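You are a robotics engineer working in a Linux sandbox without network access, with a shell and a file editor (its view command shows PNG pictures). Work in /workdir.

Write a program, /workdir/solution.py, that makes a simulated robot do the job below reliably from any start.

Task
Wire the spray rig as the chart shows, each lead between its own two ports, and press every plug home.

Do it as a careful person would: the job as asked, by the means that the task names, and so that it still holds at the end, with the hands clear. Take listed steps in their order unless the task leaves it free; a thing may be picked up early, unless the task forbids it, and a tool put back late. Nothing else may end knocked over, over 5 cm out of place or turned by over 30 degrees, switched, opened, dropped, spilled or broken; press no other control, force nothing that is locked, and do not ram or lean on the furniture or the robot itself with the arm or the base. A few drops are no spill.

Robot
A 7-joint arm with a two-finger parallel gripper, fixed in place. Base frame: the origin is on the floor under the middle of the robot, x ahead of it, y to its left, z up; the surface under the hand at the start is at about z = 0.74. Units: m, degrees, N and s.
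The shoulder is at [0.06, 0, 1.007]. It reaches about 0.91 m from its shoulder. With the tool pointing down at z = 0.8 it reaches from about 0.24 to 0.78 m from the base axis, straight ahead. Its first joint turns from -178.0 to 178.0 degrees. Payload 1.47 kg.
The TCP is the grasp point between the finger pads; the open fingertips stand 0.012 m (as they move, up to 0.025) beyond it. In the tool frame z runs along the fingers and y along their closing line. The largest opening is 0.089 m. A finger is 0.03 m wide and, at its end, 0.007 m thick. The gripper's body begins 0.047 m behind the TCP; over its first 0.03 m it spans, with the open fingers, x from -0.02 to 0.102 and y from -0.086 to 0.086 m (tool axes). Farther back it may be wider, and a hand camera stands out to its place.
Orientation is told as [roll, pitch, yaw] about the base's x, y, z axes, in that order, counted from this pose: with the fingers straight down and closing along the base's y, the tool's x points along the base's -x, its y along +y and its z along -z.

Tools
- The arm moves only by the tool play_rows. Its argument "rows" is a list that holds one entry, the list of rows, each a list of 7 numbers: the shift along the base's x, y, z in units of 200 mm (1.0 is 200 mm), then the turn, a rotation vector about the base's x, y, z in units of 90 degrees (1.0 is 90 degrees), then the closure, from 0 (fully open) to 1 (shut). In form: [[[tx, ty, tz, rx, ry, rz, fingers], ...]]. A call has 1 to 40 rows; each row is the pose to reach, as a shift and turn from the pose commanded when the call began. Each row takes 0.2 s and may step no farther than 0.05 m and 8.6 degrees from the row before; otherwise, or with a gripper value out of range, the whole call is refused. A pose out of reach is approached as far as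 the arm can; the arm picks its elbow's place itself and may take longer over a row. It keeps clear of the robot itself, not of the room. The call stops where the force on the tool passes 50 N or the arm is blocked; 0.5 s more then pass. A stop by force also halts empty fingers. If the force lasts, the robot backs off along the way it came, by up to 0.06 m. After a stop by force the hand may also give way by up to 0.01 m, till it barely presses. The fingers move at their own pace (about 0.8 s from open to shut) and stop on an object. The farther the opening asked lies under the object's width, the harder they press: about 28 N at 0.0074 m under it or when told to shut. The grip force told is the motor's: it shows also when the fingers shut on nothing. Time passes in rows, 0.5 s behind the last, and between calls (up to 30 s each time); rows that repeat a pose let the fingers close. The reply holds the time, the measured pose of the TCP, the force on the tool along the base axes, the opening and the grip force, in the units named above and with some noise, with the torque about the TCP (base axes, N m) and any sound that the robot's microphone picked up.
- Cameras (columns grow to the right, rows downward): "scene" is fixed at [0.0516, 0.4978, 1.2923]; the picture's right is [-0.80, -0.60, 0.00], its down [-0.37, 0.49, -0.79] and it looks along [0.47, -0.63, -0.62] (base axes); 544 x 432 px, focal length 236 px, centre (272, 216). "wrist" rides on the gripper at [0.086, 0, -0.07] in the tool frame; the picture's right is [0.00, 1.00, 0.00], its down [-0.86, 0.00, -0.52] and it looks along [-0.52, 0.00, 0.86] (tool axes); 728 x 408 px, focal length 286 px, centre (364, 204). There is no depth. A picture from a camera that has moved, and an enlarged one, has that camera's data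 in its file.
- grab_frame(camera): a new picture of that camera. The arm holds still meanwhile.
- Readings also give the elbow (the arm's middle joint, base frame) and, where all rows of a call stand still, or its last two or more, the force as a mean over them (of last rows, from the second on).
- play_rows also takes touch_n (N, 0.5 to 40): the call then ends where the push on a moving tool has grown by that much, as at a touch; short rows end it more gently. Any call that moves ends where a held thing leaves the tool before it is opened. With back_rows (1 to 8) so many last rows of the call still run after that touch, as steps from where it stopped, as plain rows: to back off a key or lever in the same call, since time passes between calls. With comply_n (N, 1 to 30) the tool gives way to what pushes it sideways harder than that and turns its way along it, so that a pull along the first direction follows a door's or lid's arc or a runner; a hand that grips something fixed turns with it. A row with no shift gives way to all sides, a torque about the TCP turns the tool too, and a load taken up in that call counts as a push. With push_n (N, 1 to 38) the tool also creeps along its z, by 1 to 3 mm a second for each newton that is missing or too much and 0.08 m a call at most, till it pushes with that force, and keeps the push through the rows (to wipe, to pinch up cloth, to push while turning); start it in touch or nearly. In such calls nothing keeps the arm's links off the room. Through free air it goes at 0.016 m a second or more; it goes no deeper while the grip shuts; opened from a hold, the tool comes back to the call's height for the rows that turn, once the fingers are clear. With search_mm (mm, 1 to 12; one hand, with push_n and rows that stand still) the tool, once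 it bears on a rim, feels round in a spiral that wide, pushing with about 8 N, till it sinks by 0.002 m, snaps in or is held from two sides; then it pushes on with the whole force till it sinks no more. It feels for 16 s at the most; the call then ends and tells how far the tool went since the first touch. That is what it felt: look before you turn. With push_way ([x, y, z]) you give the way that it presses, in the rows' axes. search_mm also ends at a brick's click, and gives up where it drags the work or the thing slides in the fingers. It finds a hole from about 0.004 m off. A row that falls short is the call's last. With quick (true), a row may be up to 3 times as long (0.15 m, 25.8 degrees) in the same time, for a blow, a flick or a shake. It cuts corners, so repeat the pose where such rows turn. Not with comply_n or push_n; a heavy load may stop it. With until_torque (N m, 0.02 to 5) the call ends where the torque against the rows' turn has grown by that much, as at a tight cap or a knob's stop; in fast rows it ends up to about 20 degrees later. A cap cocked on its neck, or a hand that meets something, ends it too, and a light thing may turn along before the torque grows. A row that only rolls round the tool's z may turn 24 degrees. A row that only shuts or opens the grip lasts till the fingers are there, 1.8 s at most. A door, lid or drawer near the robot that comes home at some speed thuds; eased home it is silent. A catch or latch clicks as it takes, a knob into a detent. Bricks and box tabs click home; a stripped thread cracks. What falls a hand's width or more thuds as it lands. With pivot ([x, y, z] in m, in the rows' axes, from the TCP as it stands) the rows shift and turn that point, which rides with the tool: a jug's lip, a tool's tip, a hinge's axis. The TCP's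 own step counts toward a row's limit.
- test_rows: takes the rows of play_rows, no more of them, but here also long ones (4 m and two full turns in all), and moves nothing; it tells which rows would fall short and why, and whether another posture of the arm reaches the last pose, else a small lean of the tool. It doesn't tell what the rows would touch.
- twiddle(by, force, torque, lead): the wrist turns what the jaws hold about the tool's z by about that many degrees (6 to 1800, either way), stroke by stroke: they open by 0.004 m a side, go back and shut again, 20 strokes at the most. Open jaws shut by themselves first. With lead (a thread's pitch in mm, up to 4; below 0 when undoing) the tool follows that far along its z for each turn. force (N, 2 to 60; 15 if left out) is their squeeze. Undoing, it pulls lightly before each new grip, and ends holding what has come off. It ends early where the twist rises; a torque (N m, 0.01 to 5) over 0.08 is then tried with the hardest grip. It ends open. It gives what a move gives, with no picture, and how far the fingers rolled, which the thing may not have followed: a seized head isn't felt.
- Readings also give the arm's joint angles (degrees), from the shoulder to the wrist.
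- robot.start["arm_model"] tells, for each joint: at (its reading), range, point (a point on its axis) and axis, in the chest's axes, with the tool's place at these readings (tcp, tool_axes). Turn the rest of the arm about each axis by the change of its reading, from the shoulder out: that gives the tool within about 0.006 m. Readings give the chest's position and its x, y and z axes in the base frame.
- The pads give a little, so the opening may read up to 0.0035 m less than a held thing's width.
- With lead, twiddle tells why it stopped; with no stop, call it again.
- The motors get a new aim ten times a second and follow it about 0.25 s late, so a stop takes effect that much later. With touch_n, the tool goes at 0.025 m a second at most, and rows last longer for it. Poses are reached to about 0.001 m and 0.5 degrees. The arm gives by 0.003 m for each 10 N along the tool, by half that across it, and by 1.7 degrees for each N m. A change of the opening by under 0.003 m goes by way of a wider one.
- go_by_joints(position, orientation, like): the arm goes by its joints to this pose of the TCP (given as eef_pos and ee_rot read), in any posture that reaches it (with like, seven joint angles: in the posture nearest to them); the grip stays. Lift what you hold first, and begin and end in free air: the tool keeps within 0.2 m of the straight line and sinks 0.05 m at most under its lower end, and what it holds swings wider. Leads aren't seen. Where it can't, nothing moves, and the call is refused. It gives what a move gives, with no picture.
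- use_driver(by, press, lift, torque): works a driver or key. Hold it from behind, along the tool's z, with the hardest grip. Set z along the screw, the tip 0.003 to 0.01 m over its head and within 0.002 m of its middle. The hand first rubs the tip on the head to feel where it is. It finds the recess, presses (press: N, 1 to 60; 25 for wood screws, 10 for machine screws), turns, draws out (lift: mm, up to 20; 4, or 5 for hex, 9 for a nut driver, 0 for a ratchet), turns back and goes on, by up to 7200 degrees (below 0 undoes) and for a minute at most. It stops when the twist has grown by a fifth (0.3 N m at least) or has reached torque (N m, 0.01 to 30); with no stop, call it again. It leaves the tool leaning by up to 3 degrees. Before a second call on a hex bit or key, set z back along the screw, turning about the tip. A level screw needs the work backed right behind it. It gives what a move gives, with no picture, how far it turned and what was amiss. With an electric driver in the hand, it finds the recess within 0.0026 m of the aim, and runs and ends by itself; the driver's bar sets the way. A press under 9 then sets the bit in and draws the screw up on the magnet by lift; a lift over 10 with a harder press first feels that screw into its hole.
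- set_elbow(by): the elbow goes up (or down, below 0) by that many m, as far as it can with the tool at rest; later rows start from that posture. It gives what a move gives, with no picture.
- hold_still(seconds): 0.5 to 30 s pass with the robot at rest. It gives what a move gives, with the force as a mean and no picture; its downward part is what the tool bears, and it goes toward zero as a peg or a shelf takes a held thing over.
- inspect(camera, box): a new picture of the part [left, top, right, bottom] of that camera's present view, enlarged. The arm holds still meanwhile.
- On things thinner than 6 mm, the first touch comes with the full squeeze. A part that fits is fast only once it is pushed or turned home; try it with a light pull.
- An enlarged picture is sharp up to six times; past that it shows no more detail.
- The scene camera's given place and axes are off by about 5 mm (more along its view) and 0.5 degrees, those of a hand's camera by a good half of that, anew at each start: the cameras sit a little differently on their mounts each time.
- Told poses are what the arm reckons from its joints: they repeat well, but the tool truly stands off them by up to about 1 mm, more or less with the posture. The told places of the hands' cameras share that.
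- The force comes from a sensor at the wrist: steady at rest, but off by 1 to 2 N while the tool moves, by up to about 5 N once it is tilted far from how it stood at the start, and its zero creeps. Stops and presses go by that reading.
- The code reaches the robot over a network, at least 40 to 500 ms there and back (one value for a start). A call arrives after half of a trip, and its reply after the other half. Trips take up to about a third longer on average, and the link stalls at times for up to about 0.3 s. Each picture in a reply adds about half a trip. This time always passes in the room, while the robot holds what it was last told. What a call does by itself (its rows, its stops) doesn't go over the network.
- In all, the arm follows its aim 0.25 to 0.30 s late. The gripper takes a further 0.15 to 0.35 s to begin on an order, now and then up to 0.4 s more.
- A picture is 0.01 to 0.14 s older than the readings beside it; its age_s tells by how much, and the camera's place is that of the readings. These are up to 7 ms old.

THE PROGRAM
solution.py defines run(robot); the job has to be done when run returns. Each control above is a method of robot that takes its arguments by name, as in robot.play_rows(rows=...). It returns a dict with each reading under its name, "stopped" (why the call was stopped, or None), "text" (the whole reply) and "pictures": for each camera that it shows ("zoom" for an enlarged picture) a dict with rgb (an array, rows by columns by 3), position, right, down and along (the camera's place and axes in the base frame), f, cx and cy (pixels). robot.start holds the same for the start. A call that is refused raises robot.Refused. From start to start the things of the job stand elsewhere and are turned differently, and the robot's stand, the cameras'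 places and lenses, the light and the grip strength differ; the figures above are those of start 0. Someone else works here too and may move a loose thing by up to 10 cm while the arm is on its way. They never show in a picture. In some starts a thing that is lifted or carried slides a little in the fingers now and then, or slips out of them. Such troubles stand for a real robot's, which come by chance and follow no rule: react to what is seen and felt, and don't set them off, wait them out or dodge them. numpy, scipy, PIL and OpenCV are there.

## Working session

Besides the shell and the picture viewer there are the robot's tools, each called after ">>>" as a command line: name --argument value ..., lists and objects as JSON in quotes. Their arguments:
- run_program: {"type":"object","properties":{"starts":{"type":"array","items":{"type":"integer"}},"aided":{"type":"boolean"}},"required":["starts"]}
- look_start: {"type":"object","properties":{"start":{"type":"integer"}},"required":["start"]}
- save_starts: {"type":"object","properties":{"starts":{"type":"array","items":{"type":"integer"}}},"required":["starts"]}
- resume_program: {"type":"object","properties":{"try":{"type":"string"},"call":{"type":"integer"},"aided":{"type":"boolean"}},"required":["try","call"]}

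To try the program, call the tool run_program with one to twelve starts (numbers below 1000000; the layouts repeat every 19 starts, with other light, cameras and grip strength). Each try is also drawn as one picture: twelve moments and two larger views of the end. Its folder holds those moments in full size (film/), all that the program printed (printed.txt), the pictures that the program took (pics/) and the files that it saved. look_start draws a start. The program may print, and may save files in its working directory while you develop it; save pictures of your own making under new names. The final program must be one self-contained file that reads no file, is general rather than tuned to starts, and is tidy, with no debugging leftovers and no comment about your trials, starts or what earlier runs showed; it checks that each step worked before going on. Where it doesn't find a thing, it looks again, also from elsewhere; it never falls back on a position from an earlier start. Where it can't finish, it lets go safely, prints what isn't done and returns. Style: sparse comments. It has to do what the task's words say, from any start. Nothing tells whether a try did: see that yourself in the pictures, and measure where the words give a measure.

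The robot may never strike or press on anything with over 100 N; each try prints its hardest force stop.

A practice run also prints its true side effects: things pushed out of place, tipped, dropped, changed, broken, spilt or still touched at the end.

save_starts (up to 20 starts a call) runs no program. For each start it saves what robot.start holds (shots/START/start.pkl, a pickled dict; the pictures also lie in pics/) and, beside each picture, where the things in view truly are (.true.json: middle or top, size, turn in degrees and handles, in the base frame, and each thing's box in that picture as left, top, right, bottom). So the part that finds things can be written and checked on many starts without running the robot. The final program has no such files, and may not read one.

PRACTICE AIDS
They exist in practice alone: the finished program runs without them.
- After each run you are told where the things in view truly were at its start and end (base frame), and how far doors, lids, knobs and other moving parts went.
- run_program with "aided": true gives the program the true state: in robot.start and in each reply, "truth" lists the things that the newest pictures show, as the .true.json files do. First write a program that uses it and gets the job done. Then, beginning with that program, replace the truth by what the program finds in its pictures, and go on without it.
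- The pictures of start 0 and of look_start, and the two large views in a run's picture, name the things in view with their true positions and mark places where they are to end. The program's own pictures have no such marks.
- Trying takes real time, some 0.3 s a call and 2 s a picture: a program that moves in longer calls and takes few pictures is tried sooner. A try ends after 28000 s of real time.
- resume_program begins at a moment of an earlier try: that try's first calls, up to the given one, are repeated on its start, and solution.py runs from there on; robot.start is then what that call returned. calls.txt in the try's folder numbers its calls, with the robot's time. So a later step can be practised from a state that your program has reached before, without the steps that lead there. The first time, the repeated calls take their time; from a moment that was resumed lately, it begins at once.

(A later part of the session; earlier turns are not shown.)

```bash
cd /workdir/dev; cat src/g_job.py
```

```text
class Scene:
    """The loose plugs in some views, and the places of the table that each lead covers."""

    def __init__(self, rig):
        self.rig = rig
        self.plugs = {colour: [] for colour in HUES}
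        self.points = {colour: np.zeros((0, 3)) for colour in HUES}

    def add(self, view, plugged, wanted):
        rig, colours = self.rig, Colours(view)
        taken = [view.on_plane(view.project(plug.centre), (rig.table + SIDE_HALF) * UP) for plug in plugged]

        def loose(place):
            return rig.standoff(place) > -0.05 and all(np.linalg.norm(place - other) > 0.012 for other in taken)

        for colour in HUES:
            points = view.on_plane(np.argwhere(colours.mask[colour])[:, ::-1], (rig.table + 0.004) * UP)
            points = np.vstack([self.points[colour], points[rig.standoff(points) > -0.06]])
            self.points[colour] = np.unique(np.round(points * FLAT, 3), axis=0)
        for colour in wanted:
            self.plugs[colour] = distinct(self.plugs[colour] + find_plugs(view, colours, colour, rig.table, loose))
        return self

    def foreign(self, colour):
        return np.vstack([points for name, points in self.points.items() if name != colour])

    def clutter(self, colour, centre, yaw, opening):
        """Square millimetres of lead where the fingers would come down, not counting what they are to take."""
        count = 0
        for name, points in self.points.items():
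            along, across, _ = np.abs((points - centre) @ turn("z", yaw)).T
            under = (along < FINGER_HALF + 0.001) & (across < opening / 2 + FINGER_THICK)
            count += np.count_nonzero(under & ((name != colour) | (across > opening / 2 + 0.002)))
        return count

    def hemmed_in(self, plug):
        return self.clutter(plug.colour, plug.at(-0.003), plug.yaw, PLUG_OPENING) > 12

    def buried(self, plug):
        """Whether another lead runs over the plug, or another plug leaves no room for a finger."""
        along, across, _ = ((self.foreign(plug.colour) - plug.centre) @ plug.axes).T
        over = (along > -BODY_HALF) & (along < TIP) & (np.abs(across) < np.where(along < BODY_HALF, 0.005, 0.002))
        beside = [np.abs((other.centre - plug.centre) @ plug.axes)
                  for plugs in self.plugs.values() for other in plugs if other is not plug]
        return np.count_nonzero(over) > 10 or any(x < 0.028 and y < 0.027 for x, y, _ in beside)

    def cable(self, plug, step=0.005):
        """(length, place, direction) along a plug's cable, as far as it can be followed."""
        points, place, way = self.points[plug.colour], plug.at(-TAIL) * FLAT, -plug.axes[:, 0]
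        trace = []
        for length in np.arange(step, CABLE_LENGTH + 0.1, step):
            offsets = points - place
            distance = np.linalg.norm(offsets, axis=1)
            for reach, cosine in ((0.02, 0.75), (0.04, 0.9), (0.02, 0.3 if length > 0.02 else -0.3)):
                ahead = offsets[(distance > 0.004) & (distance < reach) & (offsets @ way > cosine * distance)]
                if len(ahead) > 5:
                    break
            else:
                break
            way = unit(np.median(unit(ahead), axis=0) + 1e-6 * way)
            place = place + step * way
            close = points[np.linalg.norm(points - place, axis=1) < 0.009]
            if len(close) > 10:
                middle = close.mean(axis=0)
                tangent = np.linalg.svd(close - middle, full_matrices=False)[2][0]
                trace.append((length, middle, tangent if tangent @ way > 0 else -tangent))
        return trace

    def far_end(self, plug):
        """Where the other plug of a lead must be hidden: at the end of what shows of its cable."""
        return [lying(plug.colour, [*(place + (self.rig.table + SIDE_HALF) * UP), np.radians(heading(way))])
                for length, place, way in self.cable(plug)[-2:-1] if length > 0.2]


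# ---------------------------------------------------------------- the job

PLUG_OPENING, CABLE_OPENING = 0.024, 0.016
GRASP_LEAN, HEEL_BACK = 20.0, BODY_HALF + 0.003
PRESS_FORCE, SNAG_FORCE = 17.0, 3.5
LOOP_REACH = 0.305
HOME_GAP = 0.0012
ROUNDS = 45


class Job:
    def __init__(self, arm):
        self.arm, self.rig = arm, Rig(arm)
        self.colour_of = {port: colour for colour, ports in self.rig.wiring.items() for port in ports}
        self.home = set()
        self.scene = Scene(self.rig)
        self.target = self.grip = None
        self.attempts = []
        self.shifts = dict.fromkeys(HUES, 0)
        self.idle_force = np.zeros(3)

    def seated(self, port, gap=0.0):
        rig = self.rig
        return Plug(self.colour_of[port], rig.ports[port] - (BODY_HALF + gap) * rig.inward, turn("z", rig.yaw))

    def free_ports(self, colour):
        return [port for port in self.rig.wiring[colour] if port not in self.home]

    def loose(self):
        return [plug for plugs in self.scene.plugs.values() for plug in plugs]

    def tried(self, kind, place):
        return sum(kind == k and np.linalg.norm(place - p) < 0.02 for k, p in self.attempts)

    # ------------------------------------------------------------ looking

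    def view(self, box=None):
        return View(self.arm.picture(box), self.rig.mount)

    def go_above(self, standoff=0.16, side=0.0, distance=0.54, lean=-13.0):
        arm, rig = self.arm, self.rig
        if arm.aim.place[2] < rig.table + 0.2:
            arm.play(arm.aim.at_height(rig.table + 0.2), rest=0)
        target = rig.middle - standoff * rig.inward + side * rig.left - PORT_HEIGHT * UP
        arm.jump(arm.looking_at(target, distance, 135, 180 + rig.yaw, lean))

    def look_for_plugs(self):
        """Look down on the table, and from further places while no plug shows."""
        plugged = [self.seated(port) for port in self.home]
        wanted = [colour for colour in HUES if self.free_ports(colour)]
        for standoff, side in ((0.16, 0.0), (0.2, 0.2), (0.2, -0.2), (0.34, 0.0)):
            self.go_above(standoff, side)
            scene = self.scene = Scene(self.rig)
            for across in (0.05, 0.95):
                scene.add(self.view(self.arm.window(1.5, across, 0.0)), plugged, wanted)
            for colour in wanted:
                known = scene.plugs[colour] + [plug for plug in plugged if plug.colour == colour]
                if len(known) == 1:
                    scene.plugs[colour] += scene.far_end(known[0])
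                scene.plugs[colour] = scene.plugs[colour][:len(self.free_ports(colour))]
            if any(plug.score or self.tried(self.draw_free, plug.centre) < 2 for plug in self.loose()):
                return

    def close_look(self, place, yaw, wanted):
        self.arm.move(self.arm.looking_at(place, 0.26, 100, yaw), opening=PLUG_OPENING, rest=3)
        self.idle_force = self.arm.force()
        view = self.view(self.arm.window(2.25, 0.5, 0.04))
        return Scene(self.rig).add(view, [self.seated(port) for port in self.home], wanted)

    def look_at_grip(self):
        """Measure the held plug in the hand's frame; gives the view."""
        pose, view = self.arm.pose(), self.view(self.arm.window(3.4, 0.5, 0.73))
        plug = fit_held(view, Plug(self.grip.colour, pose.point(self.grip.centre), pose.axes @ self.grip.axes))
        sides = plane_grid(plug.centre, plug.axes[:, 0], plug.axes[:, 1], TIP - 0.003, 0.006, 0.001)
        shown = {name: view.sample(cover, sides).mean() for name, cover in Colours(view).cover.items()}
        log('grip', ((plug.centre - pose.place) @ pose.axes - self.grip.centre) @ self.grip.axes * 1000, np.degrees(to_vector(pose.axes.T @ plug.axes))[1].round(1), round(plug.score, 2), shown[plug.colour])
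        if plug.score < 0.45 or shown.pop(plug.colour) < 0.03 or max(shown.values()) > 0.15:
            raise Stuck("the plug does not sit well in the fingers")
        self.grip = Plug(plug.colour, (plug.centre - pose.place) @ pose.axes, pose.axes.T @ plug.axes)
        return view

    def gap_seen(self, port, whole):
        """How far a port's plug stands off the face; None where the port holds none."""
        home = self.seated(port)
        view = self.view(self.arm.window_on(5, whole.project(home.centre)))
        colours = Colours(view)

        def pose(x):
            return Plug(home.colour, home.centre + home.axes @ x[:3], home.axes @ from_vector(x[3:]))

        spread = np.array([0.008, 0.001, 0.0005, 0.5, 0.03, 0.06])
        plug = max((fit_outline(view, colours, pose, [-gap, 0, 0, 0.2, 0, 0], spread) for gap in (0, 0.007)),
                   key=lambda fit: fit.score)
        offset = (home.centre - plug.centre) @ home.axes
        log('seen', port, offset * 1000, round(plug.score, 2))
        return offset[0] if plug.score > 0.45 and offset[0] < PIN_LENGTH and np.hypot(*offset[1:]) < 0.004 else None

    # ------------------------------------------------------------ planning

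    def clearance(self, pose):
        """How far the hand stays off the rig and the plugs in it."""
        points = pose.point(HAND)
        overhang = np.interp(points[:, 2] - self.rig.table, (0.07, 0.08, 0.16, 0.18), (0, 0.005, 0.005, 0.08))
        room = (self.rig.standoff(points) + overhang).min()
        for port in self.home:
            body = self.rig.ports[port] - np.linspace(0.005, 0.05, 6)[:, None] * self.rig.inward
            room = min(room, np.linalg.norm(points[:, None] - body, axis=2).min() - 0.018)
        return room

    def grasp_pose(self, plug, lean=GRASP_LEAN):
        heel = plug.at(-HEEL_BACK) * FLAT + self.rig.table * UP
        return Pose.putting(HEEL, heel, self.arm.unwrapped(plug.yaw, plug.centre), lean)

    def port_for(self, plug):
        """The port that leaves no loop in the lead."""
        other = next((other for other in self.scene.plugs[plug.colour] if other is not plug), plug)
        on_left = np.cross(plug.axes[:, 0] + other.axes[:, 0], plug.centre - other.centre)[2] > 0
        return self.free_ports(plug.colour)[0 if on_left else -1]

    def shadow(self, colour, point):
        """How deep a point lies in the ground over which a lead's loop will hang once it is wired."""
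        left, right = self.rig.ports[self.rig.wiring[colour]] @ self.rig.left
        room = LOOP_REACH - self.rig.standoff(point)
        return min(room, (left - right) / 2 * room / LOOP_REACH + 0.055 - abs(point @ self.rig.left - (left + right) / 2))

    def walled_in(self, plug):
        return self.clearance(self.grasp_pose(plug)) < 0.003

    def hindered(self, plug):
        return not plug.score or self.walled_in(plug) or self.scene.buried(plug)

    def choose(self):
        """What to do next, and to which plug: leads by the rig go first, and no loop may come to lie on a plug."""
        options = []
        for plug in self.loose():
            lead = self.scene.plugs[plug.colour]
            rank = (min(self.rig.standoff(end.centre) for end in lead) + 0.1 * self.rig.standoff(plug.centre)
                    + 0.3 * len(self.free_ports(plug.colour)))
            options.append((rank + (-0.5 if self.walled_in(plug) else 0.05 if self.hindered(plug) else 0.5),
                            self.draw_free, plug))
            if not self.walled_in(plug):
                rank += 0.7 * self.hindered(plug) + 0.1 * any(map(self.hindered, lead)) + 0.03 * self.scene.hemmed_in(plug)
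                options.append((rank, self.wire, plug))
        log('STEP', [(round(float(c), 2), a.__name__[0], p.colour[0], p.centre[:2].round(3).tolist(), round(p.yaw), round(float(p.score), 2)) for c, a, p in sorted(options, key=lambda o: o[0])])
        if not options:
            raise Stuck("no loose plug is in sight")
        _, action, plug = min(options, key=lambda o: o[0] + 0.45 * self.tried(o[1], o[2].centre))
        in_the_way = [other for other in self.loose()
                      if other.colour != plug.colour and self.shadow(plug.colour, other.centre) > 0.01
                      and self.shifts[other.colour] < 3 and not self.hindered(other)
                      and not self.scene.hemmed_in(other) and not self.tried(self.shift, other.centre)]
        if action == self.wire and in_the_way:
            return self.shift, max(in_the_way, key=lambda other: self.rig.standoff(other.centre))
        return action, plug

    def cable_hold(self, plug):
        """The nearest good place along a plug's cable for the hand to take it: (length, place, pose)."""
        holds = []
        for length, place, way in self.scene.cable(plug):
            cost = (length + 0.1 * self.tried("hold", place)
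                    + 0.004 * self.scene.clutter(plug.colour, place, heading(way), CABLE_OPENING))
            for flip in (180, 0) if 0.022 < length < 0.7 * CABLE_LENGTH else ():
                pose = Pose(place + (self.rig.table + FINGER_REACH) * UP, self.arm.unwrapped(heading(way) + flip, place))
                if self.clearance(pose) > 0:
                    holds.append((cost + 1e-4 * abs(self.arm.twist(pose)), length, place, pose))
        if not holds:
            raise Stuck(f"the {plug.colour} lead cannot be taken hold of")
        return min(holds, key=lambda hold: hold[0])[1:]

    def carries(self, plug, pose, length, others):
        """(effort, hand pose, plug as left) for moves of a hand that holds a lead, length behind its plug."""
        anchors = [self.seated(port).at(-TAIL) for port in self.home if self.colour_of[port] == plug.colour]
        rod, stiff = (plug.centre - pose.place) * FLAT, length < 0.09
        for direction in range(0, 360, 15):
            way, trailing, crossed = turn("z", direction)[:, 0], rod, 0
            for distance in np.arange(0.02, 0.33, 0.02) if stiff or way @ unit(rod) < 0.3 else ():
                place = pose.place + distance * way
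                crossed += others.query(place * FLAT)[0] < 0.015
                trailing = unit(trailing - 0.02 * way) * min(np.linalg.norm(trailing - 0.02 * way), length + TAIL)
                if not 0.3 < np.hypot(*place[:2]) < 0.72 or place[0] < 0.25 or any(
                        np.linalg.norm(place - anchor) > CABLE_LENGTH - length - 0.08 for anchor in anchors):
                    continue
                for swing in (0, -40, 40, -90, 90) if stiff else (0,):
                    end = turn("z", swing) @ rod if stiff else trailing
                    left = lying(plug.colour, [*(place + end) * FLAT, np.radians(plug.yaw + heading(end) - heading(rod))])
                    yield (abs(distance - 0.05) + 0.0006 * abs(swing) + 0.01 * crossed,
                           Pose(place, *pose.angles + (swing, 0, 0)), left)

    def open_spot(self, plug, pose, length, loops=()):
        """Where to take the hand so that the plug ends in the open, clear of wired loops and of those named."""
        arm, rig, scene = self.arm, self.rig, self.scene
        twins = [other for other in scene.plugs[plug.colour] if other is not self.target]
        twin_points = [[other.at(x) * FLAT for x in np.linspace(-TAIL, TIP, 7)]
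                       + [place for _, place, _ in scene.cable(other)[:30]] for other in twins]
        others = cKDTree(np.vstack([scene.foreign(plug.colour), rig.ports * FLAT, *twin_points]))
        follows = bool(loops) and any(rig.standoff(other.centre) < rig.standoff(plug.centre) for other in twins)
        loops = [colour for colour in HUES if colour != plug.colour and (colour in loops or not self.free_ports(colour))]
        spots = []
        for effort, goal, left in self.carries(plug, pose, length, others):
            if abs(arm.twist(goal)) < 165 and self.clearance(goal) > 0.01:
                under = max([self.shadow(colour, left.centre + 0.045 * follows * rig.inward) for colour in loops] + [0])
                cramped = (max(0.045 - others.query(left.centre)[0], 0) + under
                           + 2 * max(0.035 - self.clearance(self.grasp_pose(left)), 0)
                           + 0.01 * (abs(wrap(left.yaw - arm.bearing(left.centre))) < 25))
                spots.append((effort + 8 * cramped, goal))
        spots.sort(key=lambda spot: spot[0])
        return next((goal for _, goal in spots[:12] if arm.reaches(goal)), pose)

    def facing(self, port, gap, stance, aside=0.0):
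        """The pose that holds the plug in line with a port, its body a gap off the face."""
        turns, roll = stance
        lean = np.degrees(to_vector(self.grip.axes)[1])
        return Pose.putting(self.grip.centre, self.seated(port, gap).centre + aside, self.rig.yaw + 360 * turns, lean, roll)

    def route(self, port, height):
        """A way to a port and the stance there; the hand rolls about the pin where reach asks for it."""
        arm, rig = self.arm, self.rig
        lifted = arm.aim.at_height(rig.table + height)
        clear = lifted.moved(-max(0.12 - rig.standoff(lifted.place), 0) * rig.inward)
        nearest = int(arm.aim.angles[0] - rig.yaw > 180)
        for stance in itertools.product((nearest, 1 - nearest), (0, -15, 15, -30, 30, -42, 42)):
            way = [lifted, clear, self.facing(port, 0.09, stance).at_height(lifted.place[2])]
            beyond = self.facing(port, -0.015, stance)
            if arm.reaches(*way, Pose(beyond.place, *beyond.angles + (8 * stance[0] - 4, 0, 0))):
                return way, stance
        raise Stuck("the port is out of reach")

    # ------------------------------------------------------------ handling

    def take(self, pose, opening, lift):
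        """Feel down to the table at a grasp pose, and shut the fingers with their tips that far above it."""
        arm = self.arm
        arm.move(pose.moved(0.1 * UP), pose.moved(0.06 * UP), opening=opening, rest=0)
        arm.move(pose.moved(0.02 * UP), touch_n=4, rest=2)
        arm.settle(pose.moved(0.02 * UP))
        arm.play(arm.aim.moved(-0.024 * UP), stride=0.002, touch_n=2.5)
        short = arm.pose().place[2] - pose.place[2]
        log('short', round(short, 4), round(lift, 4))
        if short > 0.006:
            raise Stuck("the fingers came down on something")
        arm.move(arm.aim.moved(max(lift - short, 0.0016 if short > 0.002 else 0.0008) * UP))
        arm.move(opening=0.0, rest=2)

    def gently(self, *waypoints, **options):
        """Move until something snags, and then give way to its pull; True where nothing did."""
        arm = self.arm
        if not arm.play(*waypoints, touch_n=SNAG_FORCE, **options):
            return True
        log('SNAG', arm.force())
        for _ in range(5):
            pull = (arm.force() - self.idle_force) * FLAT
            if np.linalg.norm(pull) < 1.0 or self.clearance(arm.aim.moved(0.012 * unit(pull))) < 0:
                break
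            arm.play(arm.aim.moved(0.012 * unit(pull)), touch_n=2 * SNAG_FORCE, rest=3)
        return False

    def let_go(self):
        arm = self.arm
        if arm.opening == 0:
            arm.play(opening=max(CABLE_OPENING, arm.width() + 0.009), rest=2)
        self.grip = None
        for _ in range(3):
            if arm.aim.place[2] > self.rig.table + 0.1 or self.gently(arm.aim.moved(0.06 * arm.aim.axes[:, 2]), rest=0):
                break

    def lower(self):
        """Bring the fingertips down to the table, or on to what lies there."""
        arm = self.arm
        drop = arm.aim.point(HAND)[:, 2].min() - self.rig.table - 0.002
        if drop > 0.003:
            arm.play(arm.aim.moved(-drop * UP), stride=0.004, touch_n=3)

    def put_down(self, loops=()):
        """Lay a held plug in the open, and leave whatever else the fingers have."""
        arm, rig = self.arm, self.rig
        if self.grip and arm.width() > 0.002:
            if rig.standoff(arm.aim.place) < 0.05:
                arm.play(arm.aim.moved(-0.03 * rig.inward), stride=0.005)
            self.gently(Pose(arm.aim.place, *arm.aim.angles[:2]).at_height(rig.table + 0.075))
            held = Plug(self.grip.colour, arm.aim.place + 0.01 * arm.aim.axes[:, 0], arm.aim.axes)
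            goal = self.open_spot(held, arm.aim, 0.0, loops)
            log('PUT', held.colour, arm.aim.place[:2], round(arm.aim.angles[0]), goal.place[:2], round(goal.angles[0]))
            self.gently(arm.aim.moved(0.4 * (goal.place - arm.aim.place)), goal)
            self.lower()
        self.let_go()

    def shift(self, plug):
        """Lay a plug beyond the reach of the other leads' loops."""
        self.shifts[plug.colour] += 1
        self.pick(plug)
        self.put_down(loops=HUES)

    def draw_free(self, plug):
        """Take a plug by its cable, slide it from under what lies on it and bring it out into the open."""
        arm = self.arm
        length, place, pose = self.cable_hold(plug)
        self.attempts.append(("hold", place))
        goal = self.open_spot(plug, pose, length)
        log('DRAW', plug.colour, round(length, 3), place[:2], round(pose.angles[0]), goal.place[:2], round(goal.angles[0]))
        offsets = self.close_look(place + self.rig.table * UP, pose.angles[0], []).points[plug.colour] - place
        offsets = offsets[np.linalg.norm(offsets, axis=1) < 0.011]
        if len(offsets) < 20:
            raise Stuck("the cable is no longer where it was")
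        self.take(pose.moved(np.median(offsets @ pose.axes[:, 1]) * pose.axes[:, 1]), CABLE_OPENING, 0.0)
        if not 0.001 < arm.width() < 0.006:
            raise Stuck("the fingers did not shut on the cable alone")
        back = arm.aim.moved(0.04 * unit((place - plug.centre) * FLAT) + 0.008 * UP)
        if not self.scene.buried(plug) or self.clearance(back) < 0:
            back = arm.aim
        lifted = back.moved(0.035 * UP)
        self.gently(back, lifted, lifted.moved(0.4 * (goal.place - back.place)), goal.moved(0.035 * UP))
        log('pic', self.arm.picture() is None)
        self.lower()
        self.let_go()

    def pick(self, plug):
        arm = self.arm
        scene = self.close_look(plug.centre, self.grasp_pose(plug).angles[0], [plug.colour])
        plug = next((p for p in scene.plugs[plug.colour] if np.linalg.norm(p.centre - plug.centre) < 0.015), None)
        if plug is None or self.clearance(self.grasp_pose(plug)) < 0:
            raise Stuck("the plug no longer lies as it did")
        lean, lift = (GRASP_LEAN / 2, 2 * CABLE_RADIUS + 0.0005) if scene.hemmed_in(plug) else (GRASP_LEAN, 0.0)
        self.take(self.grasp_pose(plug, lean), PLUG_OPENING, lift)
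        if abs(arm.width() - 2 * SIDE_HALF) > 0.002:
            raise Stuck("the fingers did not shut on the plug alone")
        pose = arm.pose()
        self.grip = Plug(plug.colour, (plug.centre - pose.place) @ pose.axes * (1, 0, 1), turn("y", lean))
        try:
            arm.move(arm.aim.moved(0.01 * UP), stride=0.005, rest=2)
            self.look_at_grip()
        except Stuck:
            self.grip = None
            self.lower()
            raise

    def gap_felt(self):
        if self.arm.width() < 0.011:
            raise Stuck("the plug left the fingers")
        return self.rig.standoff(self.arm.pose().point(self.grip.centre)) - BODY_HALF

    def push(self):
        arm = self.arm
        arm.play(arm.aim.moved((self.gap_felt() + 0.013) * self.rig.inward), stride=0.0015, touch_n=PRESS_FORCE)
        log('GAP', round(self.gap_felt(), 4), arm.heard("snap"))
        return arm.heard("snap")

    def press_home(self):
        """Press the held plug in: feel for the hole where the pin meets the rim, and step back where the fingers bear."""
        arm, inward = self.arm, self.rig.inward
        if self.push():
            return True
        if self.gap_felt() > 0.006:
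            arm.play(rest=4, push_n=PRESS_FORCE, search_mm=4, push_way=inward.tolist())
            log('SEARCH', round(self.gap_felt(), 4), arm.heard("snap"))
            if arm.heard("snap"):
                return True
        back = (arm.pose().point(HAND[HAND[:, 2] < 0]) - self.rig.middle) @ inward
        if self.gap_felt() < 0.006 and back.max() > -0.0015:
            arm.move(opening=PLUG_OPENING)
            arm.move(arm.aim.moved(-0.006 * inward), stride=0.003)
            self.grip.centre = self.grip.at(0.006)
            arm.move(opening=0.0, rest=2)
            if self.push():
                return True
        return self.gap_felt() < HOME_GAP

    def wire(self, plug):
        arm, rig, port = self.arm, self.rig, self.port_for(plug)
        self.pick(plug)
        way, stance = self.route(port, 0.1)
        log('CONNECT', plug.colour, port, stance)
        if not self.gently(*way, self.facing(port, 0.032, stance), rest=3):
            raise Stuck("the lead snagged or slipped on the way")
        for _ in range(3):
            view = self.look_at_grip()
            if not 0 < self.facing(port, 0, stance).angles[1] < 34:
                raise Stuck("the plug has turned in the fingers")
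            hole = locate_ring(view, rig.ports[port], rig.left, 0.003, 0.006)
            aside = 0.0 if hole is None else view.on_plane(hole, rig.middle, rig.inward) - rig.ports[port]
            log('aside', aside)
            ready = self.facing(port, PIN_LENGTH + 0.006, stance, aside)
            arm.move(ready, touch_n=SNAG_FORCE, rest=2)
            arm.settle(ready)
            if self.press_home():
                self.home.add(port)
                self.let_go()
                return
            arm.move(ready, self.facing(port, 0.032, stance), stride=0.005, rest=3)
        raise Stuck("the plug did not go in")

    def reseat(self, port, gap):
        """Take a plug that stands proud of its port and press it in again."""
        arm, axes = self.arm, turn("y", GRASP_LEAN)
        grip = self.grip = Plug(self.colour_of[port], HEEL + axes @ (HEEL_BACK, 0, SIDE_HALF), axes)
        try:
            way, stance = self.route(port, 0.18)
            pose = self.facing(port, gap, stance)
        finally:
            self.grip = None
        arm.move(*way, pose.moved(0.06 * pose.axes[:, 2]), opening=PLUG_OPENING + 0.004)
        arm.move(pose, touch_n=4)
        arm.move(opening=0.0, rest=2)
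        self.grip = grip
        if not self.press_home():
            raise Stuck("the plug did not go in")
        self.home.add(port)
        self.let_go()

    def check_ports(self):
        """Look at each plug that should be home, and press in one that is not; True where all were."""
        self.arm.popped = False
        self.go_above(distance=0.48, lean=-8.0)
        whole = self.view()
        gaps = {port: self.gap_seen(port, whole) for port in sorted(self.home)}
        self.home -= {port for port, gap in gaps.items() if gap is None}
        face_error = np.clip(np.median([gaps[port] for port in self.home] or [0]), -0.0015, 0.0015)
        for port in sorted(self.home):
            if gaps[port] - face_error > HOME_GAP and self.tried("reseat", self.rig.ports[port]) < 2:
                self.attempts.append(("reseat", self.rig.ports[port]))
                self.arm.popped = True
                self.home.remove(port)
                self.reseat(port, gaps[port])
                return False
        return len(self.home) == len(gaps)

    def finish(self):
        """Work until every plug is seen to be home; gives whether that came about."""
        for _ in range(ROUNDS):
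            try:
                wired = len(self.home) == len(self.colour_of)
                if wired or self.arm.popped:
                    if self.check_ports() and wired:
                        return True
                    continue
                self.look_for_plugs()
                action, self.target = self.choose()
                self.attempts.append((action, self.target.centre))
                action(self.target)
            except (Stuck, self.arm.robot.Refused) as trouble:
                log('STUCK', trouble)
                self.put_down()
        return False


def run(robot):
    arm = Arm(robot)
    try:
        job = Job(arm)
    except (Stuck, robot.Refused) as trouble:
        print(f"Nothing is wired: {trouble}.")
        return
    _STATE['job'] = job
    if job.finish():
        print("All plugs are home.")
    else:
        arm.play(arm.aim.at_height(job.rig.table + 0.25))
        print("Not done:", ", ".join(f"{len(job.free_ports(colour))} {colour} plug(s)" for colour in HUES
                                     if job.free_ports(colour)) or "the last check of the plugs")
```

```bash
cd /workdir/dev; cat src/e_arm.py; cat src/d_plug.py
```

```text
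# ---------------------------------------------------------------- arm

# The hand's frame: x away from the camera, y along the closing line, z back up the fingers.
FULL_OPENING, FINGER_REACH, FINGER_HALF, FINGER_THICK = 0.089, 0.0255, 0.015, 0.008
EYE = np.array([-0.086, 0.0, 0.07])
HEEL = np.array([-FINGER_HALF, 0.0, -FINGER_REACH])
HAND = np.array([(x, side * y, z) for side in (-1, 1) for xs, y, z in (
    ((-0.015, 0.015), 0.020, -0.0255), ((-0.015, 0.015), 0.030, -0.008), ((-0.015, 0.015), 0.045, 0.025),
    ((-0.02, 0.02), 0.062, 0.05), ((-0.105, -0.07), 0.022, 0.047), ((-0.105,), 0.022, 0.09),
    ((-0.04, 0.04), 0.04, 0.11), ((-0.045, 0.045), 0.045, 0.2), ((-0.06, 0.06), 0.06, 0.32)) for x in xs])


class Stuck(Exception):
    """A step did not work."""


class Pose:
    """A TCP pose. The yaw is not wrapped: 0 to 360 spans the travel of the last joint."""

    def __init__(self, place, yaw, lean=0.0, roll=0.0):
        self.place = np.array(place, float)
        self.angles = np.array([yaw, lean, roll], float)
        self.axes = turn("ZXY", [yaw, roll, -lean])

    def point(self, local):
        return self.place + local @ self.axes.T

    def moved(self, shift):
        return Pose(self.place + shift, *self.angles)

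    def at_height(self, z):
        return self.moved((z - self.place[2]) * UP)

    def toward(self, other, share):
        return Pose(self.place + share * (other.place - self.place),
                    *(self.angles + share * (other.angles - self.angles)))

    @staticmethod
    def putting(local, point, *angles):
        """The pose that puts a point of the hand's frame at a point of the room."""
        pose = Pose(point, *angles)
        return pose.moved(-pose.axes @ local)


class Arm:
    def __init__(self, robot):
        self.robot = robot
        self.reply = robot.start
        self.opening = FULL_OPENING
        self.popped = False
        self.aim = Pose(self.reply["eef_pos"], 0.0)
        self.aim = self.pose()
        self.shoulder = np.add(self.reply["chest position"], (0.06, 0.0, 0.0))
        self.camera_offset = np.zeros(3)
        camera = View(self.picture())
        self.camera_offset = camera.place - self.aim.point(EYE)
        self.gaze = self.aim.axes.T @ camera.axes
        self.focal, self.frame = camera.f, camera.size

    def pose(self):
        yaw, roll, pitch = Rotation.from_euler("xyz", self.reply["ee_rot"], degrees=True).as_euler("ZXY", degrees=True)
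        return Pose(self.reply["eef_pos"], self.aim.angles[0] + wrap(yaw - self.aim.angles[0]), -pitch, roll)

    def force(self):
        return np.array(self.reply.get("mean force", self.reply["wrist_force"]), float)

    def heard(self, sound):
        return sound in str(self.reply.get("heard"))

    def width(self):
        return self.reply["gripper_width"]

    def bearing(self, point):
        return heading(point - self.shoulder)

    def twist(self, pose):
        """Roughly the last joint's angle at a pose."""
        return 180 + self.bearing(pose.place) - pose.angles[0]

    def unwrapped(self, yaw, point):
        return self.bearing(point) + (yaw - self.bearing(point)) % 360.0

    def picture(self, box=None):
        """A wrist picture, with its camera's place in the frame of the arm's readings."""
        if box is None:
            picture = self.robot.grab_frame(camera="wrist")["pictures"]["wrist"]
        else:
            picture = self.robot.inspect(camera="wrist", box=[int(round(b)) for b in box])["pictures"]["zoom"]
        return dict(picture, position=picture["position"] - self.camera_offset)

    def window(self, zoom, across, down):
        """A box of the picture; across and down slide it from one edge (0) to the other (1)."""
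        corner = self.frame * (1 - 1 / zoom) * (across, down)
        return [*corner, *(corner + self.frame / zoom)]

    def window_on(self, zoom, pixel):
        return self.window(zoom, *np.clip((pixel / self.frame * zoom - 0.5) / (zoom - 1), 0, 1))

    def looking_at(self, target, distance, row, *angles):
        """The pose from which the target shows in that pixel row, in the middle column."""
        sight = self.gaze @ unit(np.array([0.0, (row - self.frame[1] / 2) / self.focal, 1.0]))
        return Pose.putting(EYE + distance * sight, target, *angles)

    def rows(self, poses):
        closure = float(np.clip(1 - self.opening / FULL_OPENING, 0, 1))
        return [[*((pose.place - self.aim.place) / 0.2).tolist(),
                 *(to_vector(pose.axes @ self.aim.axes.T) / (np.pi / 2)).tolist(), closure] for pose in poses]

    def steps(self, waypoints, stride, swing=8.0):
        poses = []
        for a, b in zip([self.aim, *waypoints], waypoints):
            change = np.abs(b.angles - a.angles)
            angle = np.hypot(change[0] + change[1] * np.sin(np.radians(max(abs(a.angles[2]), abs(b.angles[2])))),
                             np.hypot(*change[1:]))
            count = int(max(np.linalg.norm(b.place - a.place) / stride, angle / swing)) + 1
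            poses += [a.toward(b, (i + 1) / count) for i in range(count)]
        return poses

    def play(self, *waypoints, stride=0.04, opening=None, rest=1, **options):
        """Go through the waypoints and rest there; gives why the arm stopped short, or None."""
        self.opening = self.opening if opening is None else opening
        poses = self.steps(waypoints or [self.aim], stride)
        poses += poses[-1:] * rest
        while poses:
            part, poses = poses[:40], poses[40:]
            self.reply = self.robot.play_rows(rows=[self.rows(part)], **options)
            self.aim = part[-1]
            self.popped |= self.heard("pop")
            stopped = self.reply["stopped"] or ("out of reach" if "out of reach" in self.reply["text"] else None)
            if stopped or "push_n" in options:
                self.aim = min(part, key=lambda pose: np.linalg.norm(pose.axes - self.pose().axes))
                self.aim = self.pose()
                return stopped
        return None

    def move(self, *waypoints, **options):
        stopped = self.play(*waypoints, **options)
        if stopped:
            raise Stuck(stopped)

    def settle(self, goal, tolerance=0.0009):
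        """Take out what the arm stands off a goal."""
        for _ in range(3):
            miss = goal.place - self.pose().place
            if np.linalg.norm(miss) > tolerance:
                self.move(self.aim.moved(0.7 * miss))

    def reaches(self, *waypoints):
        poses = self.steps(waypoints, 0.12, 30.0)
        return "fall short" not in self.robot.test_rows(rows=[self.rows(poses[:40])])["text"]

    def jump(self, goal):
        """Go to a pose high over the table, in a plain posture with the elbow up."""
        like = [self.bearing(goal.place), 5.0, 0.0, 105.0, 0.0, 70.0, float(np.clip(self.twist(goal), -165, 165))]
        angles = Rotation.from_matrix(goal.axes).as_euler("xyz", degrees=True)
        try:
            self.reply = self.robot.go_by_joints(position=goal.place.tolist(), orientation=angles.tolist(), like=like)
        except self.robot.Refused:
            pass
        self.aim = Pose(goal.place, 180 + self.bearing(self.reply["eef_pos"]) - self.reply["joint angles"][6])
        self.aim = self.pose()
        self.move(goal, opening=FULL_OPENING, rest=2)


# ---------------------------------------------------------------- plugs and cables

def circle(x, radius):
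    angles = np.linspace(0, 2 * np.pi, 16, endpoint=False)
    return np.column_stack([np.full(16, x), radius * np.cos(angles), radius * np.sin(angles)])


def rounded_box(half, radius):
    octant = unit(np.array(list(itertools.product((0.0, 1.0), repeat=3)))[1:])
    signs = np.array(list(itertools.product((-1, 1), repeat=3)))
    return (signs[:, None] * (np.subtract(half, radius) + radius * octant)).reshape(-1, 3)


TIP, TAIL = BODY_HALF + PIN_LENGTH, BODY_HALF + BOOT_LENGTH
BODY = rounded_box([BODY_HALF - 0.0002, SIDE_HALF - 0.0003, SIDE_HALF], EDGE_RADIUS)
BOOT = np.vstack([circle(-BODY_HALF, 0.0049), circle(-TAIL, 0.0029)])
PIN = np.vstack([circle(BODY_HALF, 0.0027), circle(TIP - 0.002, 0.0027), circle(TIP, 0.001)])
STUB = np.vstack([circle(-TAIL, CABLE_RADIUS), circle(-TAIL - 0.012, CABLE_RADIUS)])


class Colours:
    """How strongly each pixel of a view shows each lead's colour."""

    def __init__(self, view):
        smooth = cv2.GaussianBlur(view.rgb.astype(np.float32), (0, 0), 0.7)
        hue = cv2.cvtColor(smooth, cv2.COLOR_RGB2HSV)[..., 0]
        self.value = smooth.max(axis=2)
        self.light = max(float(np.percentile(self.value, 85)), 90.0)
        chroma = np.maximum(self.value - 1.35 * smooth.min(axis=2), 0) / self.light
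        self.strength = {name: chroma * (np.abs(wrap(hue - angle)) < (22 if angle < 90 else 38))
                         for name, angle in HUES.items()}
        self.cover = {}
        for name, strength in self.strength.items():
            peak = cv2.dilate(cv2.blur(strength, (2, 2)), np.ones((7, 7)))
            self.cover[name] = np.clip(strength / np.maximum(peak, 0.5 if name == "yellow" else 0.25), 0, 1)
        self.mask = {name: cover > 0.5 for name, cover in self.cover.items()}

    def others(self, colour):
        return np.any([mask for name, mask in self.mask.items() if name != colour], axis=0)


class Plug:
    def __init__(self, colour, centre, axes, score=0.0):
        self.colour, self.centre, self.axes, self.score = colour, centre, axes, score

    @property
    def yaw(self):
        return heading(self.axes[:, 0])

    def at(self, x):
        return self.centre + x * self.axes[:, 0]

    def outline_distance(self, view, shape, pixels):
        """How far each pixel lies outside the outline of one convex part."""
        corners = view.project(self.centre + shape @ self.axes.T)
        hull = corners[cv2.convexHull(corners.astype(np.float32), returnPoints=False)[:, 0]]
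        edges = np.roll(hull, -1, axis=0) - hull
        normals = unit(np.column_stack([edges[:, 1], -edges[:, 0]]) + 1e-12)
        return (pixels @ normals.T - (hull * normals).sum(axis=1)).max(axis=1)

    def render(self, view, pixels, blur):
        """The share of each pixel that shows the plug's colour, and the share that shows its boot."""
        body, boot, pin, stub = (0.5 - 0.5 * np.tanh(self.outline_distance(view, shape, pixels) / blur)
                                 for shape in (BODY, BOOT, PIN, STUB))
        ahead = (view.place - self.centre) @ self.axes[:, 0]
        if ahead < -BODY_HALF:
            return np.maximum(body * (1 - boot), stub), boot * (1 - stub)
        return np.maximum(body * (1 - pin * (ahead > BODY_HALF)), stub * (1 - boot)), boot * (1 - body)


def pixels_around(view, plug, hidden, margin):
    scale = view.f / view.depth(plug.centre)
    corners = view.project(plug.centre + np.vstack([BODY, BOOT]) @ plug.axes.T)
    low = np.clip(corners.min(axis=0) - margin * scale - 2, 0, view.size - 1).astype(int)
    high = np.clip(corners.max(axis=0) + margin * scale + 3, 1, view.size).astype(int)
    stride = int(np.sqrt(np.prod(high - low) / 3000)) + 1
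    rows, columns = np.mgrid[low[1]:high[1], low[0]:high[0]].reshape(2, -1)
    keep = ((columns + stride * rows) % (stride * stride + (stride > 1)) == 0) & ~hidden[rows, columns]
    pixels = np.column_stack([columns, rows])[keep]
    near = np.minimum(plug.outline_distance(view, BODY, pixels), plug.outline_distance(view, BOOT, pixels))
    return pixels[near < margin * scale + 2]


def fit_outline(view, colours, pose, start, spread):
    """Fit the plug pose(x) to its colour in a view; spread is how far each number of x may stray."""
    x = np.array(start, float)
    colour = pose(x).colour
    hidden = cv2.dilate(colours.others(colour).astype(np.uint8), np.ones((3, 3))) > 0
    for blur in (0.0015, 0.0):
        pixels = pixels_around(view, pose(x), hidden, 0.002 + 2 * blur)
        if len(pixels) < 40:
            return pose(x)
        width = max(blur * view.f / view.depth(pose(x).centre), 1.3)
        seen = colours.cover[colour][pixels[:, 1], pixels[:, 0]]

        def misfit(x):
            errors = (pose(x).render(view, pixels, width)[0] - seen) * 30 / np.sqrt(len(pixels))
            return np.r_[errors, 0.5 * (x - start) / spread]

        x = least_squares(misfit, x, x_scale=spread, max_nfev=15, ftol=1e-4).x
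    plug = pose(x)
    drawn, boot = plug.render(view, pixels, width)
    dark = np.clip(2.2 - 3 * colours.value[pixels[:, 1], pixels[:, 0]] / colours.light, 0, 1) * (1 - seen)
    overlap = np.minimum(drawn, seen).sum() / max(np.maximum(drawn, seen).sum(), 1)
    plug.score = overlap * (0.6 + 0.4 * (boot ** 2 * dark).sum() / ((boot ** 2).sum() + 1))
    return plug


def lying(colour, x):
    return Plug(colour, np.array(x[:3]), from_vector(x[3] * UP))


def distinct(plugs):
    """The best fits first, without second fits of the same plug."""
    kept = []
    for plug in sorted(plugs, key=lambda p: -p.score):
        if all(np.linalg.norm((plug.centre - other.centre) @ other.axes / (0.024, 0.013, 1)) > 1 for other in kept):
            kept.append(plug)
    return kept


def find_plugs(view, colours, colour, table, allowed):
    """Plugs of one colour that lie on the table, at places that are allowed."""
    step = 0.0015
    grid = plane_grid(view.on_plane(view.size / 2, (table + SIDE_HALF) * UP), *np.eye(3)[:2], 0.5, 0.6, step)
    hidden = ndimage.binary_dilation(colours.others(colour), iterations=2) & ~colours.mask[colour]
    own, unseen = (cv2.GaussianBlur(view.sample(mask.astype(np.float32), grid), (0, 0), 0.006 / step)
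                   for mask in (colours.mask[colour], hidden))
    density = own / (1 - 0.8 * unseen)
    plugs = []
    peaks = (density == cv2.dilate(density, np.ones((9, 9)))) & (density > 0.5) & (density < 0.995)
    for middle in filter(allowed, grid[peaks]):
        trials = [np.r_[middle, yaw] for yaw in np.radians(np.arange(0, 360, 20))]
        around = pixels_around(view, lying(colour, trials[0]), hidden, 0.02)
        seen = colours.cover[colour][around[:, 1], around[:, 0]]
        best = min(trials, key=lambda x: ((lying(colour, x).render(view, around, 1.5)[0] - seen) ** 2).sum())
        plugs += [fit_outline(view, colours, lambda x: lying(colour, x), best + [0, 0, 0, flip],
                              np.array([0.01, 0.01, 0.0003, 0.6])) for flip in (0, np.pi)]
    for plug in plugs:
        plug.score *= 1.0 if view.shows(plug.at(np.array([[-TAIL - 0.01], [TIP + 0.01]]))).all() else 0.75
    return [plug for plug in distinct(plugs) if plug.score > 0.5]


def edge_tensor(view):
    """For each pixel, how sharp an edge it lies on, by the edge's direction."""
    smooth = cv2.GaussianBlur(np.sqrt(view.rgb.astype(np.float32) + 10), (0, 0), 1.2)
    down, across = np.gradient(smooth, axis=(0, 1))
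    tensor = np.dstack([(a * b).sum(axis=2) for a, b in ((across, across), (2 * across, down), (down, down))])
    return tensor / (tensor[..., :1] + tensor[..., 2:] + 0.05)


def outline_from_behind(view, plug):
    """Points of the plug's frame on its visible outlines, each with the weights of its direction."""
    points, weights = [], []
    for shape, nearer in ((BODY, (BOOT, STUB)), (BOOT, (STUB,)), (STUB, ())):
        corners = view.project(plug.centre + shape @ plug.axes.T)
        hull = cv2.convexHull(corners.astype(np.float32), returnPoints=False)[:, 0]
        hull = np.r_[hull, hull[0]]
        length = np.r_[0, np.cumsum(np.linalg.norm(np.diff(corners[hull], axis=0), axis=1))]
        spots = np.column_stack([np.interp(np.arange(0, length[-1], 9), length, c) for c in shape[hull].T])
        pixels = view.project(plug.centre + spots @ plug.axes.T)
        along, across = unit(np.roll(pixels, -1, axis=0) - np.roll(pixels, 1, axis=0)).T
        seen = np.all([spots[:, 0] > -TAIL - 0.001] + [plug.outline_distance(view, s, pixels) > 3 for s in nearer], 0)
        points.append(spots[seen])
        weights.append(np.column_stack([across ** 2, -across * along, along ** 2])[seen])
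    return np.vstack(points), np.vstack(weights)


def fit_held(view, plug):
    """Where a plug sits between the pads, in which it may have slid or pitched since it was at the given pose."""
    tensor = edge_tensor(view)
    sight = unit(plug.centre - view.place)
    ways = np.array([sight, np.cross(sight, plug.axes[:, 1]), plug.axes[:, 1]])
    for blur, steps, counts in ((3.5, (0.002, 0.0006, 0.0005, 0.05), (5, 18, 2, 8)),
                                (2.0, (0.0006, 0.00015, 0.0002, 0.015), (4, 4, 2, 4)),
                                (1.2, (0.0002, 0.00005, 0.0001, 0.005), (4, 3, 1, 3))):
        sharpness = cv2.GaussianBlur(tensor, (0, 0), blur)
        points, weights = outline_from_behind(view, plug)
        *slides, pitches = (np.arange(-count, count + 1) * step for step, count in zip(steps, counts))
        shifts = np.array(list(itertools.product(*slides))) @ ways
        trials = []
        for pitch in pitches:
            axes = plug.axes @ from_vector([0, pitch, 0])
            score = (view.sample(sharpness, plug.centre + shifts[:, None] + points @ axes.T) * weights).sum(2).mean(1)
            score *= 1 - 8 * np.linalg.norm(shifts, axis=1) - 0.2 * abs(pitch)
            trials.append(Plug(plug.colour, plug.centre + shifts[score.argmax()], axes, score.max()))
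        plug = max(trials, key=lambda trial: trial.score)
    return plug
```

```bash
cd /workdir/dev; cat src/f_survey.py; cat dbg.py; cat ed.py; cat sm.sh lg.sh pl.sh show.py; cat common.py; cat t8.py; ls /workdir /workdir/tries 2>/dev/null | head -60
```

```text
# ---------------------------------------------------------------- the rig and the table

class Rig:
    """The row of ports, the wiring that the chart asks for and the camera's mount, found by looking around."""

    def __init__(self, arm):
        self.arm = arm
        self.mount = np.zeros(6)
        pictures = self.find_ports()
        self.table = self.middle[2] - PORT_HEIGHT
        self.wiring = self.find_wiring(pictures)

    def set_ports(self, ports):
        self.ports, self.middle = ports, (ports[0] + ports[-1]) / 2
        self.left = unit(ports[0] - ports[-1])
        self.inward = np.cross(self.left, UP)
        self.yaw = heading(self.inward)

    def standoff(self, points):
        return (self.middle - points) @ self.inward

    def shoot(self, target, distance, row, yaw, lean, box=None):
        """A picture of the target, turned at least as far as the last joint needs; None if it is out of reach."""
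        pose = self.arm.looking_at(target, distance, row, max(yaw, self.arm.bearing(target) + 14), lean)
        return None if self.arm.play(pose, rest=3) else self.arm.picture(box)

    def find_ports(self):
        for x, y in ((0.44, -0.1), (0.38, -0.2), (0.38, 0.05), (0.38, -0.35), (0.38, 0.25)):
            place = np.array([x, y, TABLE_GUESS + 0.32])
            self.arm.jump(Pose(place, max(0.0, self.arm.bearing(place) + 16), 20))
            pictures = [self.arm.picture()]
            ports = row_of_rings(find_rings(View(pictures[0])))
            if len(ports) < 2 * len(HUES):
                continue
            self.set_ports(ports)
            for target, distance, row, yaw, lean in ((ports[-2], 0.29, 215, -10, 30), (self.middle, 0.27, 215, 0, 30),
                                                     (ports[1], 0.29, 215, 0, 30), (self.middle, 0.30, 225, 0, 0)):
                pictures.append(self.shoot(target, distance, row, self.yaw + yaw, lean))
            before = self.middle - 0.18 * self.inward
            pictures.append(self.shoot(before, 0.25, 170, self.yaw + 85, 0))
            pictures = [picture for picture in pictures if picture]
            self.mount, ports, seen = calibrate(pictures, ports)
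            self.set_ports(ports)
            if seen.min() >= 2:
                return pictures
            self.arm.play(self.arm.aim.at_height(place[2]))
        raise Stuck("the rig's ports were not all found")

    def find_wiring(self, pictures):
        gaps = np.r_[1.0, np.linalg.norm(np.diff(self.ports, axis=0), axis=1), 1.0]
        widths = np.minimum(np.minimum(gaps[:-1], gaps[1:]) * 0.4, 0.040)
        views = [View(picture, self.mount) for picture in pictures]
        labels = [port_labels(views, port, self.left, width) for port, width in zip(self.ports, widths)]
        for side, distance in ((0.0, 0.44), (0.1, 0.5), (-0.1, 0.5), (0.0, 0.38), (0.28, 0.52), (-0.28, 0.52)):
            target = self.middle + 0.19 * (self.inward + UP) + side * self.left
            picture = self.shoot(target, distance, 140, self.yaw, 30, self.arm.window(1.7, 0.5, 0.0))
            wiring = picture and read_chart(View(picture, self.mount), labels)
            if wiring:
                return wiring
        raise Stuck("the chart could not be read")



# ---- dev logging
import pickle as _pk, time as _time
np.set_printoptions(precision=4, suppress=True, linewidth=200)
_LOG = open('log.txt', 'w'); _PICS = []; _STATE = {'n': 0, 'truth': None}
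def log(*a): print(*a, file=_LOG, flush=True)
class Spy:
    def __init__(s, r): s._r = r; s.start = r.start; s.Refused = r.Refused
    def __getattr__(s, name):
        def f(**kw):
            _STATE['n'] += 1
            try: rep = getattr(s._r, name)(**kw)
            except s.Refused as e:
                log('  #%d' % _STATE['n'], name, 'REFUSED', e); raise
            known = ('time', 'eef_pos', 'ee_rot', 'wrist_force', 'moment', 'gripper_width', 'finger_force', 'joint angles', 'elbow', 'chest', 'joints allow')
            extra = [l[:150] for l in rep['text'].split('\n') if not l.startswith(known)]
            if 'eef_pos' in rep:
                _STATE['t'] = rep['time']
                log('  #%d' % _STATE['n'], name[:4], {k: v for k, v in kw.items() if k in ('touch_n', 'push_n', 'search_mm')} or '', rep['time'], rep['eef_pos'], rep['ee_rot'], 'F', rep['wrist_force'], 'w', rep['gripper_width'], [int(j) for j in rep['joint angles']], extra or '')
            elif rep['pictures']:
                p = dict(list(rep['pictures'].values())[0]); p['truth'] = rep.get('truth'); p['n'] = _STATE['n']; _STATE['truth'] = rep.get('truth')
                p['rgb'] = cv2.imencode('.png', np.ascontiguousarray(p['rgb'], np.uint8))[1]; _PICS.append(p)
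                log('  #%d' % _STATE['n'], name)
            else: log('  #%d' % _STATE['n'], name, extra)
            return rep
        return f
def dump(**kw): _pk.dump(dict(pics=_PICS, **kw), open('log.pkl', 'wb'))
_run = run; ROUNDS = 26
def run(robot):
    try: _run(Spy(robot))
    finally:
        j = _STATE.get('job'); dump(mount=j and j.rig.mount, ports=j and j.rig.ports, offset=j and j.arm.camera_offset)
def sub(f,a,b):
    f='/workdir/dev/'+f
    s=open(f).read(); assert s.count(a)==1,(f,a,s.count(a)); open(f,'w').write(s.replace(a,b))
def between(f,a,b,new):
    f='/workdir/dev/'+f
    s=open(f).read(); i=s.index(a); j=s.index(b,i+1); open(f,'w').write(s[:i]+new+s[j:])
for d in /workdir/runs/$1*; do echo "== $(basename $d)"; awk '/^  #/{n=$1} /^(CONNECT|DRAW|STUCK|SEARCH|PUT|SNAG)/{print n, $0} /^GAP.*False/{print n,$0} /heard: [^s]/{print n,"HEARD",substr($0,index($0,"heard"),20)} /^short/{if($2>0.0015||$3>0)print n,$0}' $d/log.txt | cut -c1-130 | sed 's/CONNECT //' | tr '\n' ';'; echo; done
awk -v a=$2 -v b=$3 '/^  #/{n=substr($1,2)+0} n>=a&&n<=b' /workdir/runs/$1/log.txt | sed -e "s/'mean force[^']*'//" -e 's/the force on the tool changed by as much as was asked.*/TOUCH/' | cut -c1-${4:-220}
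# list picture call numbers of run $1 between $2 and $3
awk -v a=$2 -v b=$3 '/^  #.*(inspect|grab_frame)/{n=substr($1,2)+0; if(n>=a&&n<=b) printf "%d ", n}' /workdir/runs/$1/log.txt
import sys
from common import *
L=run_log(sys.argv[1]); ns=[int(a) for a in sys.argv[3:]]; sc=float(sys.argv[2])
ims=[]
for n in ns:
    im=cv2.resize(L['by'][n]['rgb'],None,fx=sc,fy=sc,interpolation=cv2.INTER_AREA); cv2.putText(im,str(n),(4,16),0,0.55,(255,0,255),1); ims.append(im)
tile(ims,min(len(ims),int(2.01/sc)),'a.png')
import json, cv2, numpy as np
def load(path):
    path=path.replace('.png','')
    d=json.load(open(path+'.json'))
    d={k:(np.array(v) if isinstance(v,list) else v) for k,v in d.items()}
    d['rgb']=np.ascontiguousarray(cv2.imread(path+'.png')[:,:,::-1])
    return d
def ray(p,u,v):
    d=p['along']+p['right']*(u-p['cx'])/p['f']+p['down']*(v-p['cy'])/p['f']
    return d/np.linalg.norm(d)
def tri(obs):
    A=np.zeros((3,3));b=np.zeros(3)
    for p,u,v in obs:
        d=ray(p,u,v);M=np.eye(3)-np.outer(d,d);A+=M;b+=M@p['position']
    X=np.linalg.solve(A,b)
    return X,[np.round(proj(p,X)-[u,v],2) for p,u,v in obs]
def proj(p,X):
    d=np.asarray(X)-p['position'];z=d@p['along']
    return np.stack([p['cx']+p['f']*(d@p['right'])/z,p['cy']+p['f']*(d@p['down'])/z],-1)
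def onz(p,u,v,z):
    d=ray(p,u,v);return p['position']+d*(z-p['position'][2])/d[2]
def rect(p,o,ex,ey,w,h):
    g=np.asarray(o)+np.arange(w)[None,:,None]*np.asarray(ex)+np.arange(h)[:,None,None]*np.asarray(ey)
    uv=(proj(p,g)-0.5).astype(np.float32)
    return cv2.remap(p['rgb'],uv[...,0],uv[...,1],cv2.INTER_CUBIC)
import pickle
def survey(s):
    L=pickle.load(open(f'/workdir/runs/005_start{s}/log.pkl','rb'))
    return {k:dict(list(v['pictures'].values())[0],truth=v.get('truth')) for k,v in L.items()}
SS=[1,4,7,8,10,11,12,15,17]
def tile(ims,cols,out):
    h=max(i.shape[0] for i in ims); w=max(i.shape[1] for i in ims); o=[]
    for i in ims:
        if i.ndim==2: i=np.dstack([i]*3)
        c=np.zeros((h,w,3),np.uint8); c[:i.shape[0],:i.shape[1]]=i; o.append(c)
    while len(o)%cols: o.append(o[0]*0)
    cv2.imwrite(out,np.vstack([np.hstack(o[i:i+cols]) for i in range(0,len(o),cols)])[:,:,::-1])
def draw_plug(im,view,p,shapes,col=(255,0,255)):
    for sh in shapes:
        c=view.project(p.centre+sh@p.axes.T); h=cv2.convexHull((c*16).astype(np.int32))
        cv2.polylines(im,[h],True,col,1,cv2.LINE_AA,4)
    u=view.project(p.centre); cv2.putText(im,'%.2f'%p.score,(int(u[0])+10,int(u[1])-10),0,0.4,(0,0,0),1)
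import glob,os
def src(): return ''.join(open(f).read() for f in sorted(glob.glob('/workdir/dev/src/*.py')))
def run_log(d):
    L=pickle.load(open(f'/workdir/runs/{d}/log.pkl','rb'))
    for p in L['pics']: p['rgb']=cv2.imdecode(p['rgb'],1)
    L['by']={p['n']:p for p in L['pics']}
    return L
from common import *
import sys,time
exec(src().replace("plug.score > 0.5]","plug.score > 0.3]"))
np.set_printoptions(precision=3,suppress=True,linewidth=200)
ims=[];TP=[];T=0;N=0
for r in sorted(glob.glob('../runs/'+sys.argv[1]+'*')):
    r=os.path.basename(r); L=run_log(r); face=L['ports'][0,0]; done=set()
    for pic in L['pics'][8:]:
        if pic['position'][2]<1.1 or pic['f']>600 or not pic['truth']: continue
        v=View(pic,L['mount']); C=Colours(v); N+=1
        for c in HUES:
            tr=[np.array(t['centre']) for t in pic['truth'] if t['name']==c+' plug']
            seat=[v.on_plane(v.project(t),.7475*UP) for t in tr if t[2]>.765]; tr=[t for t in tr if t[2]<.765 and v.shows(t,8)]
            key=(c,str(np.round(tr,2)),len(seat))
            if key in done: continue
            done.add(key)
            t0=time.time(); P=find_plugs(v,C,c,.74,lambda m:m[0]<face+.05 and all(np.linalg.norm(m-s)>.012 for s in seat)); T+=time.time()-t0
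            def crop(x,txt,p=None):
                im=cv2.copyMakeBorder(v.rgb,40,40,40,40,0); u=np.clip(v.project(x),0,v.size-1).astype(int); im=cv2.resize(im[u[1]:u[1]+80,u[0]:u[0]+80],None,fx=2,fy=2)
                if p: d=unit(v.project(p.at(.01))-v.project(x)); cv2.arrowedLine(im,(80,80),tuple((80+30*d).astype(int).tolist()),(255,0,255),1)
                cv2.putText(im,txt,(2,12),0,.4,(0,0,0)); ims.append(im)
            for t in tr:
                m=[p for p in P if np.linalg.norm((p.centre-t)[:2])<.007]
                if not m: crop(t,f'miss {r[9:]} {pic["n"]}')
                else:
                    TP.append(m[0].score)
                    if m[0].score<.62: crop(t,f'low {m[0].score:.2f}',m[0])
            for p in P:
                if all(np.linalg.norm((p.centre-t)[:2])>=.007 for t in tr) and v.shows(p.centre,8) and p.score>.42: crop(p.centre,f'false {c} {p.score:.2f}',p)
print(len(TP),np.percentile(TP,[0,5,50]),T/N,len(ims))
if ims: tile(ims[:54],9,'a.png')
/workdir:
__pycache__
dev
pics
runs
shots
solution.py
start0
```

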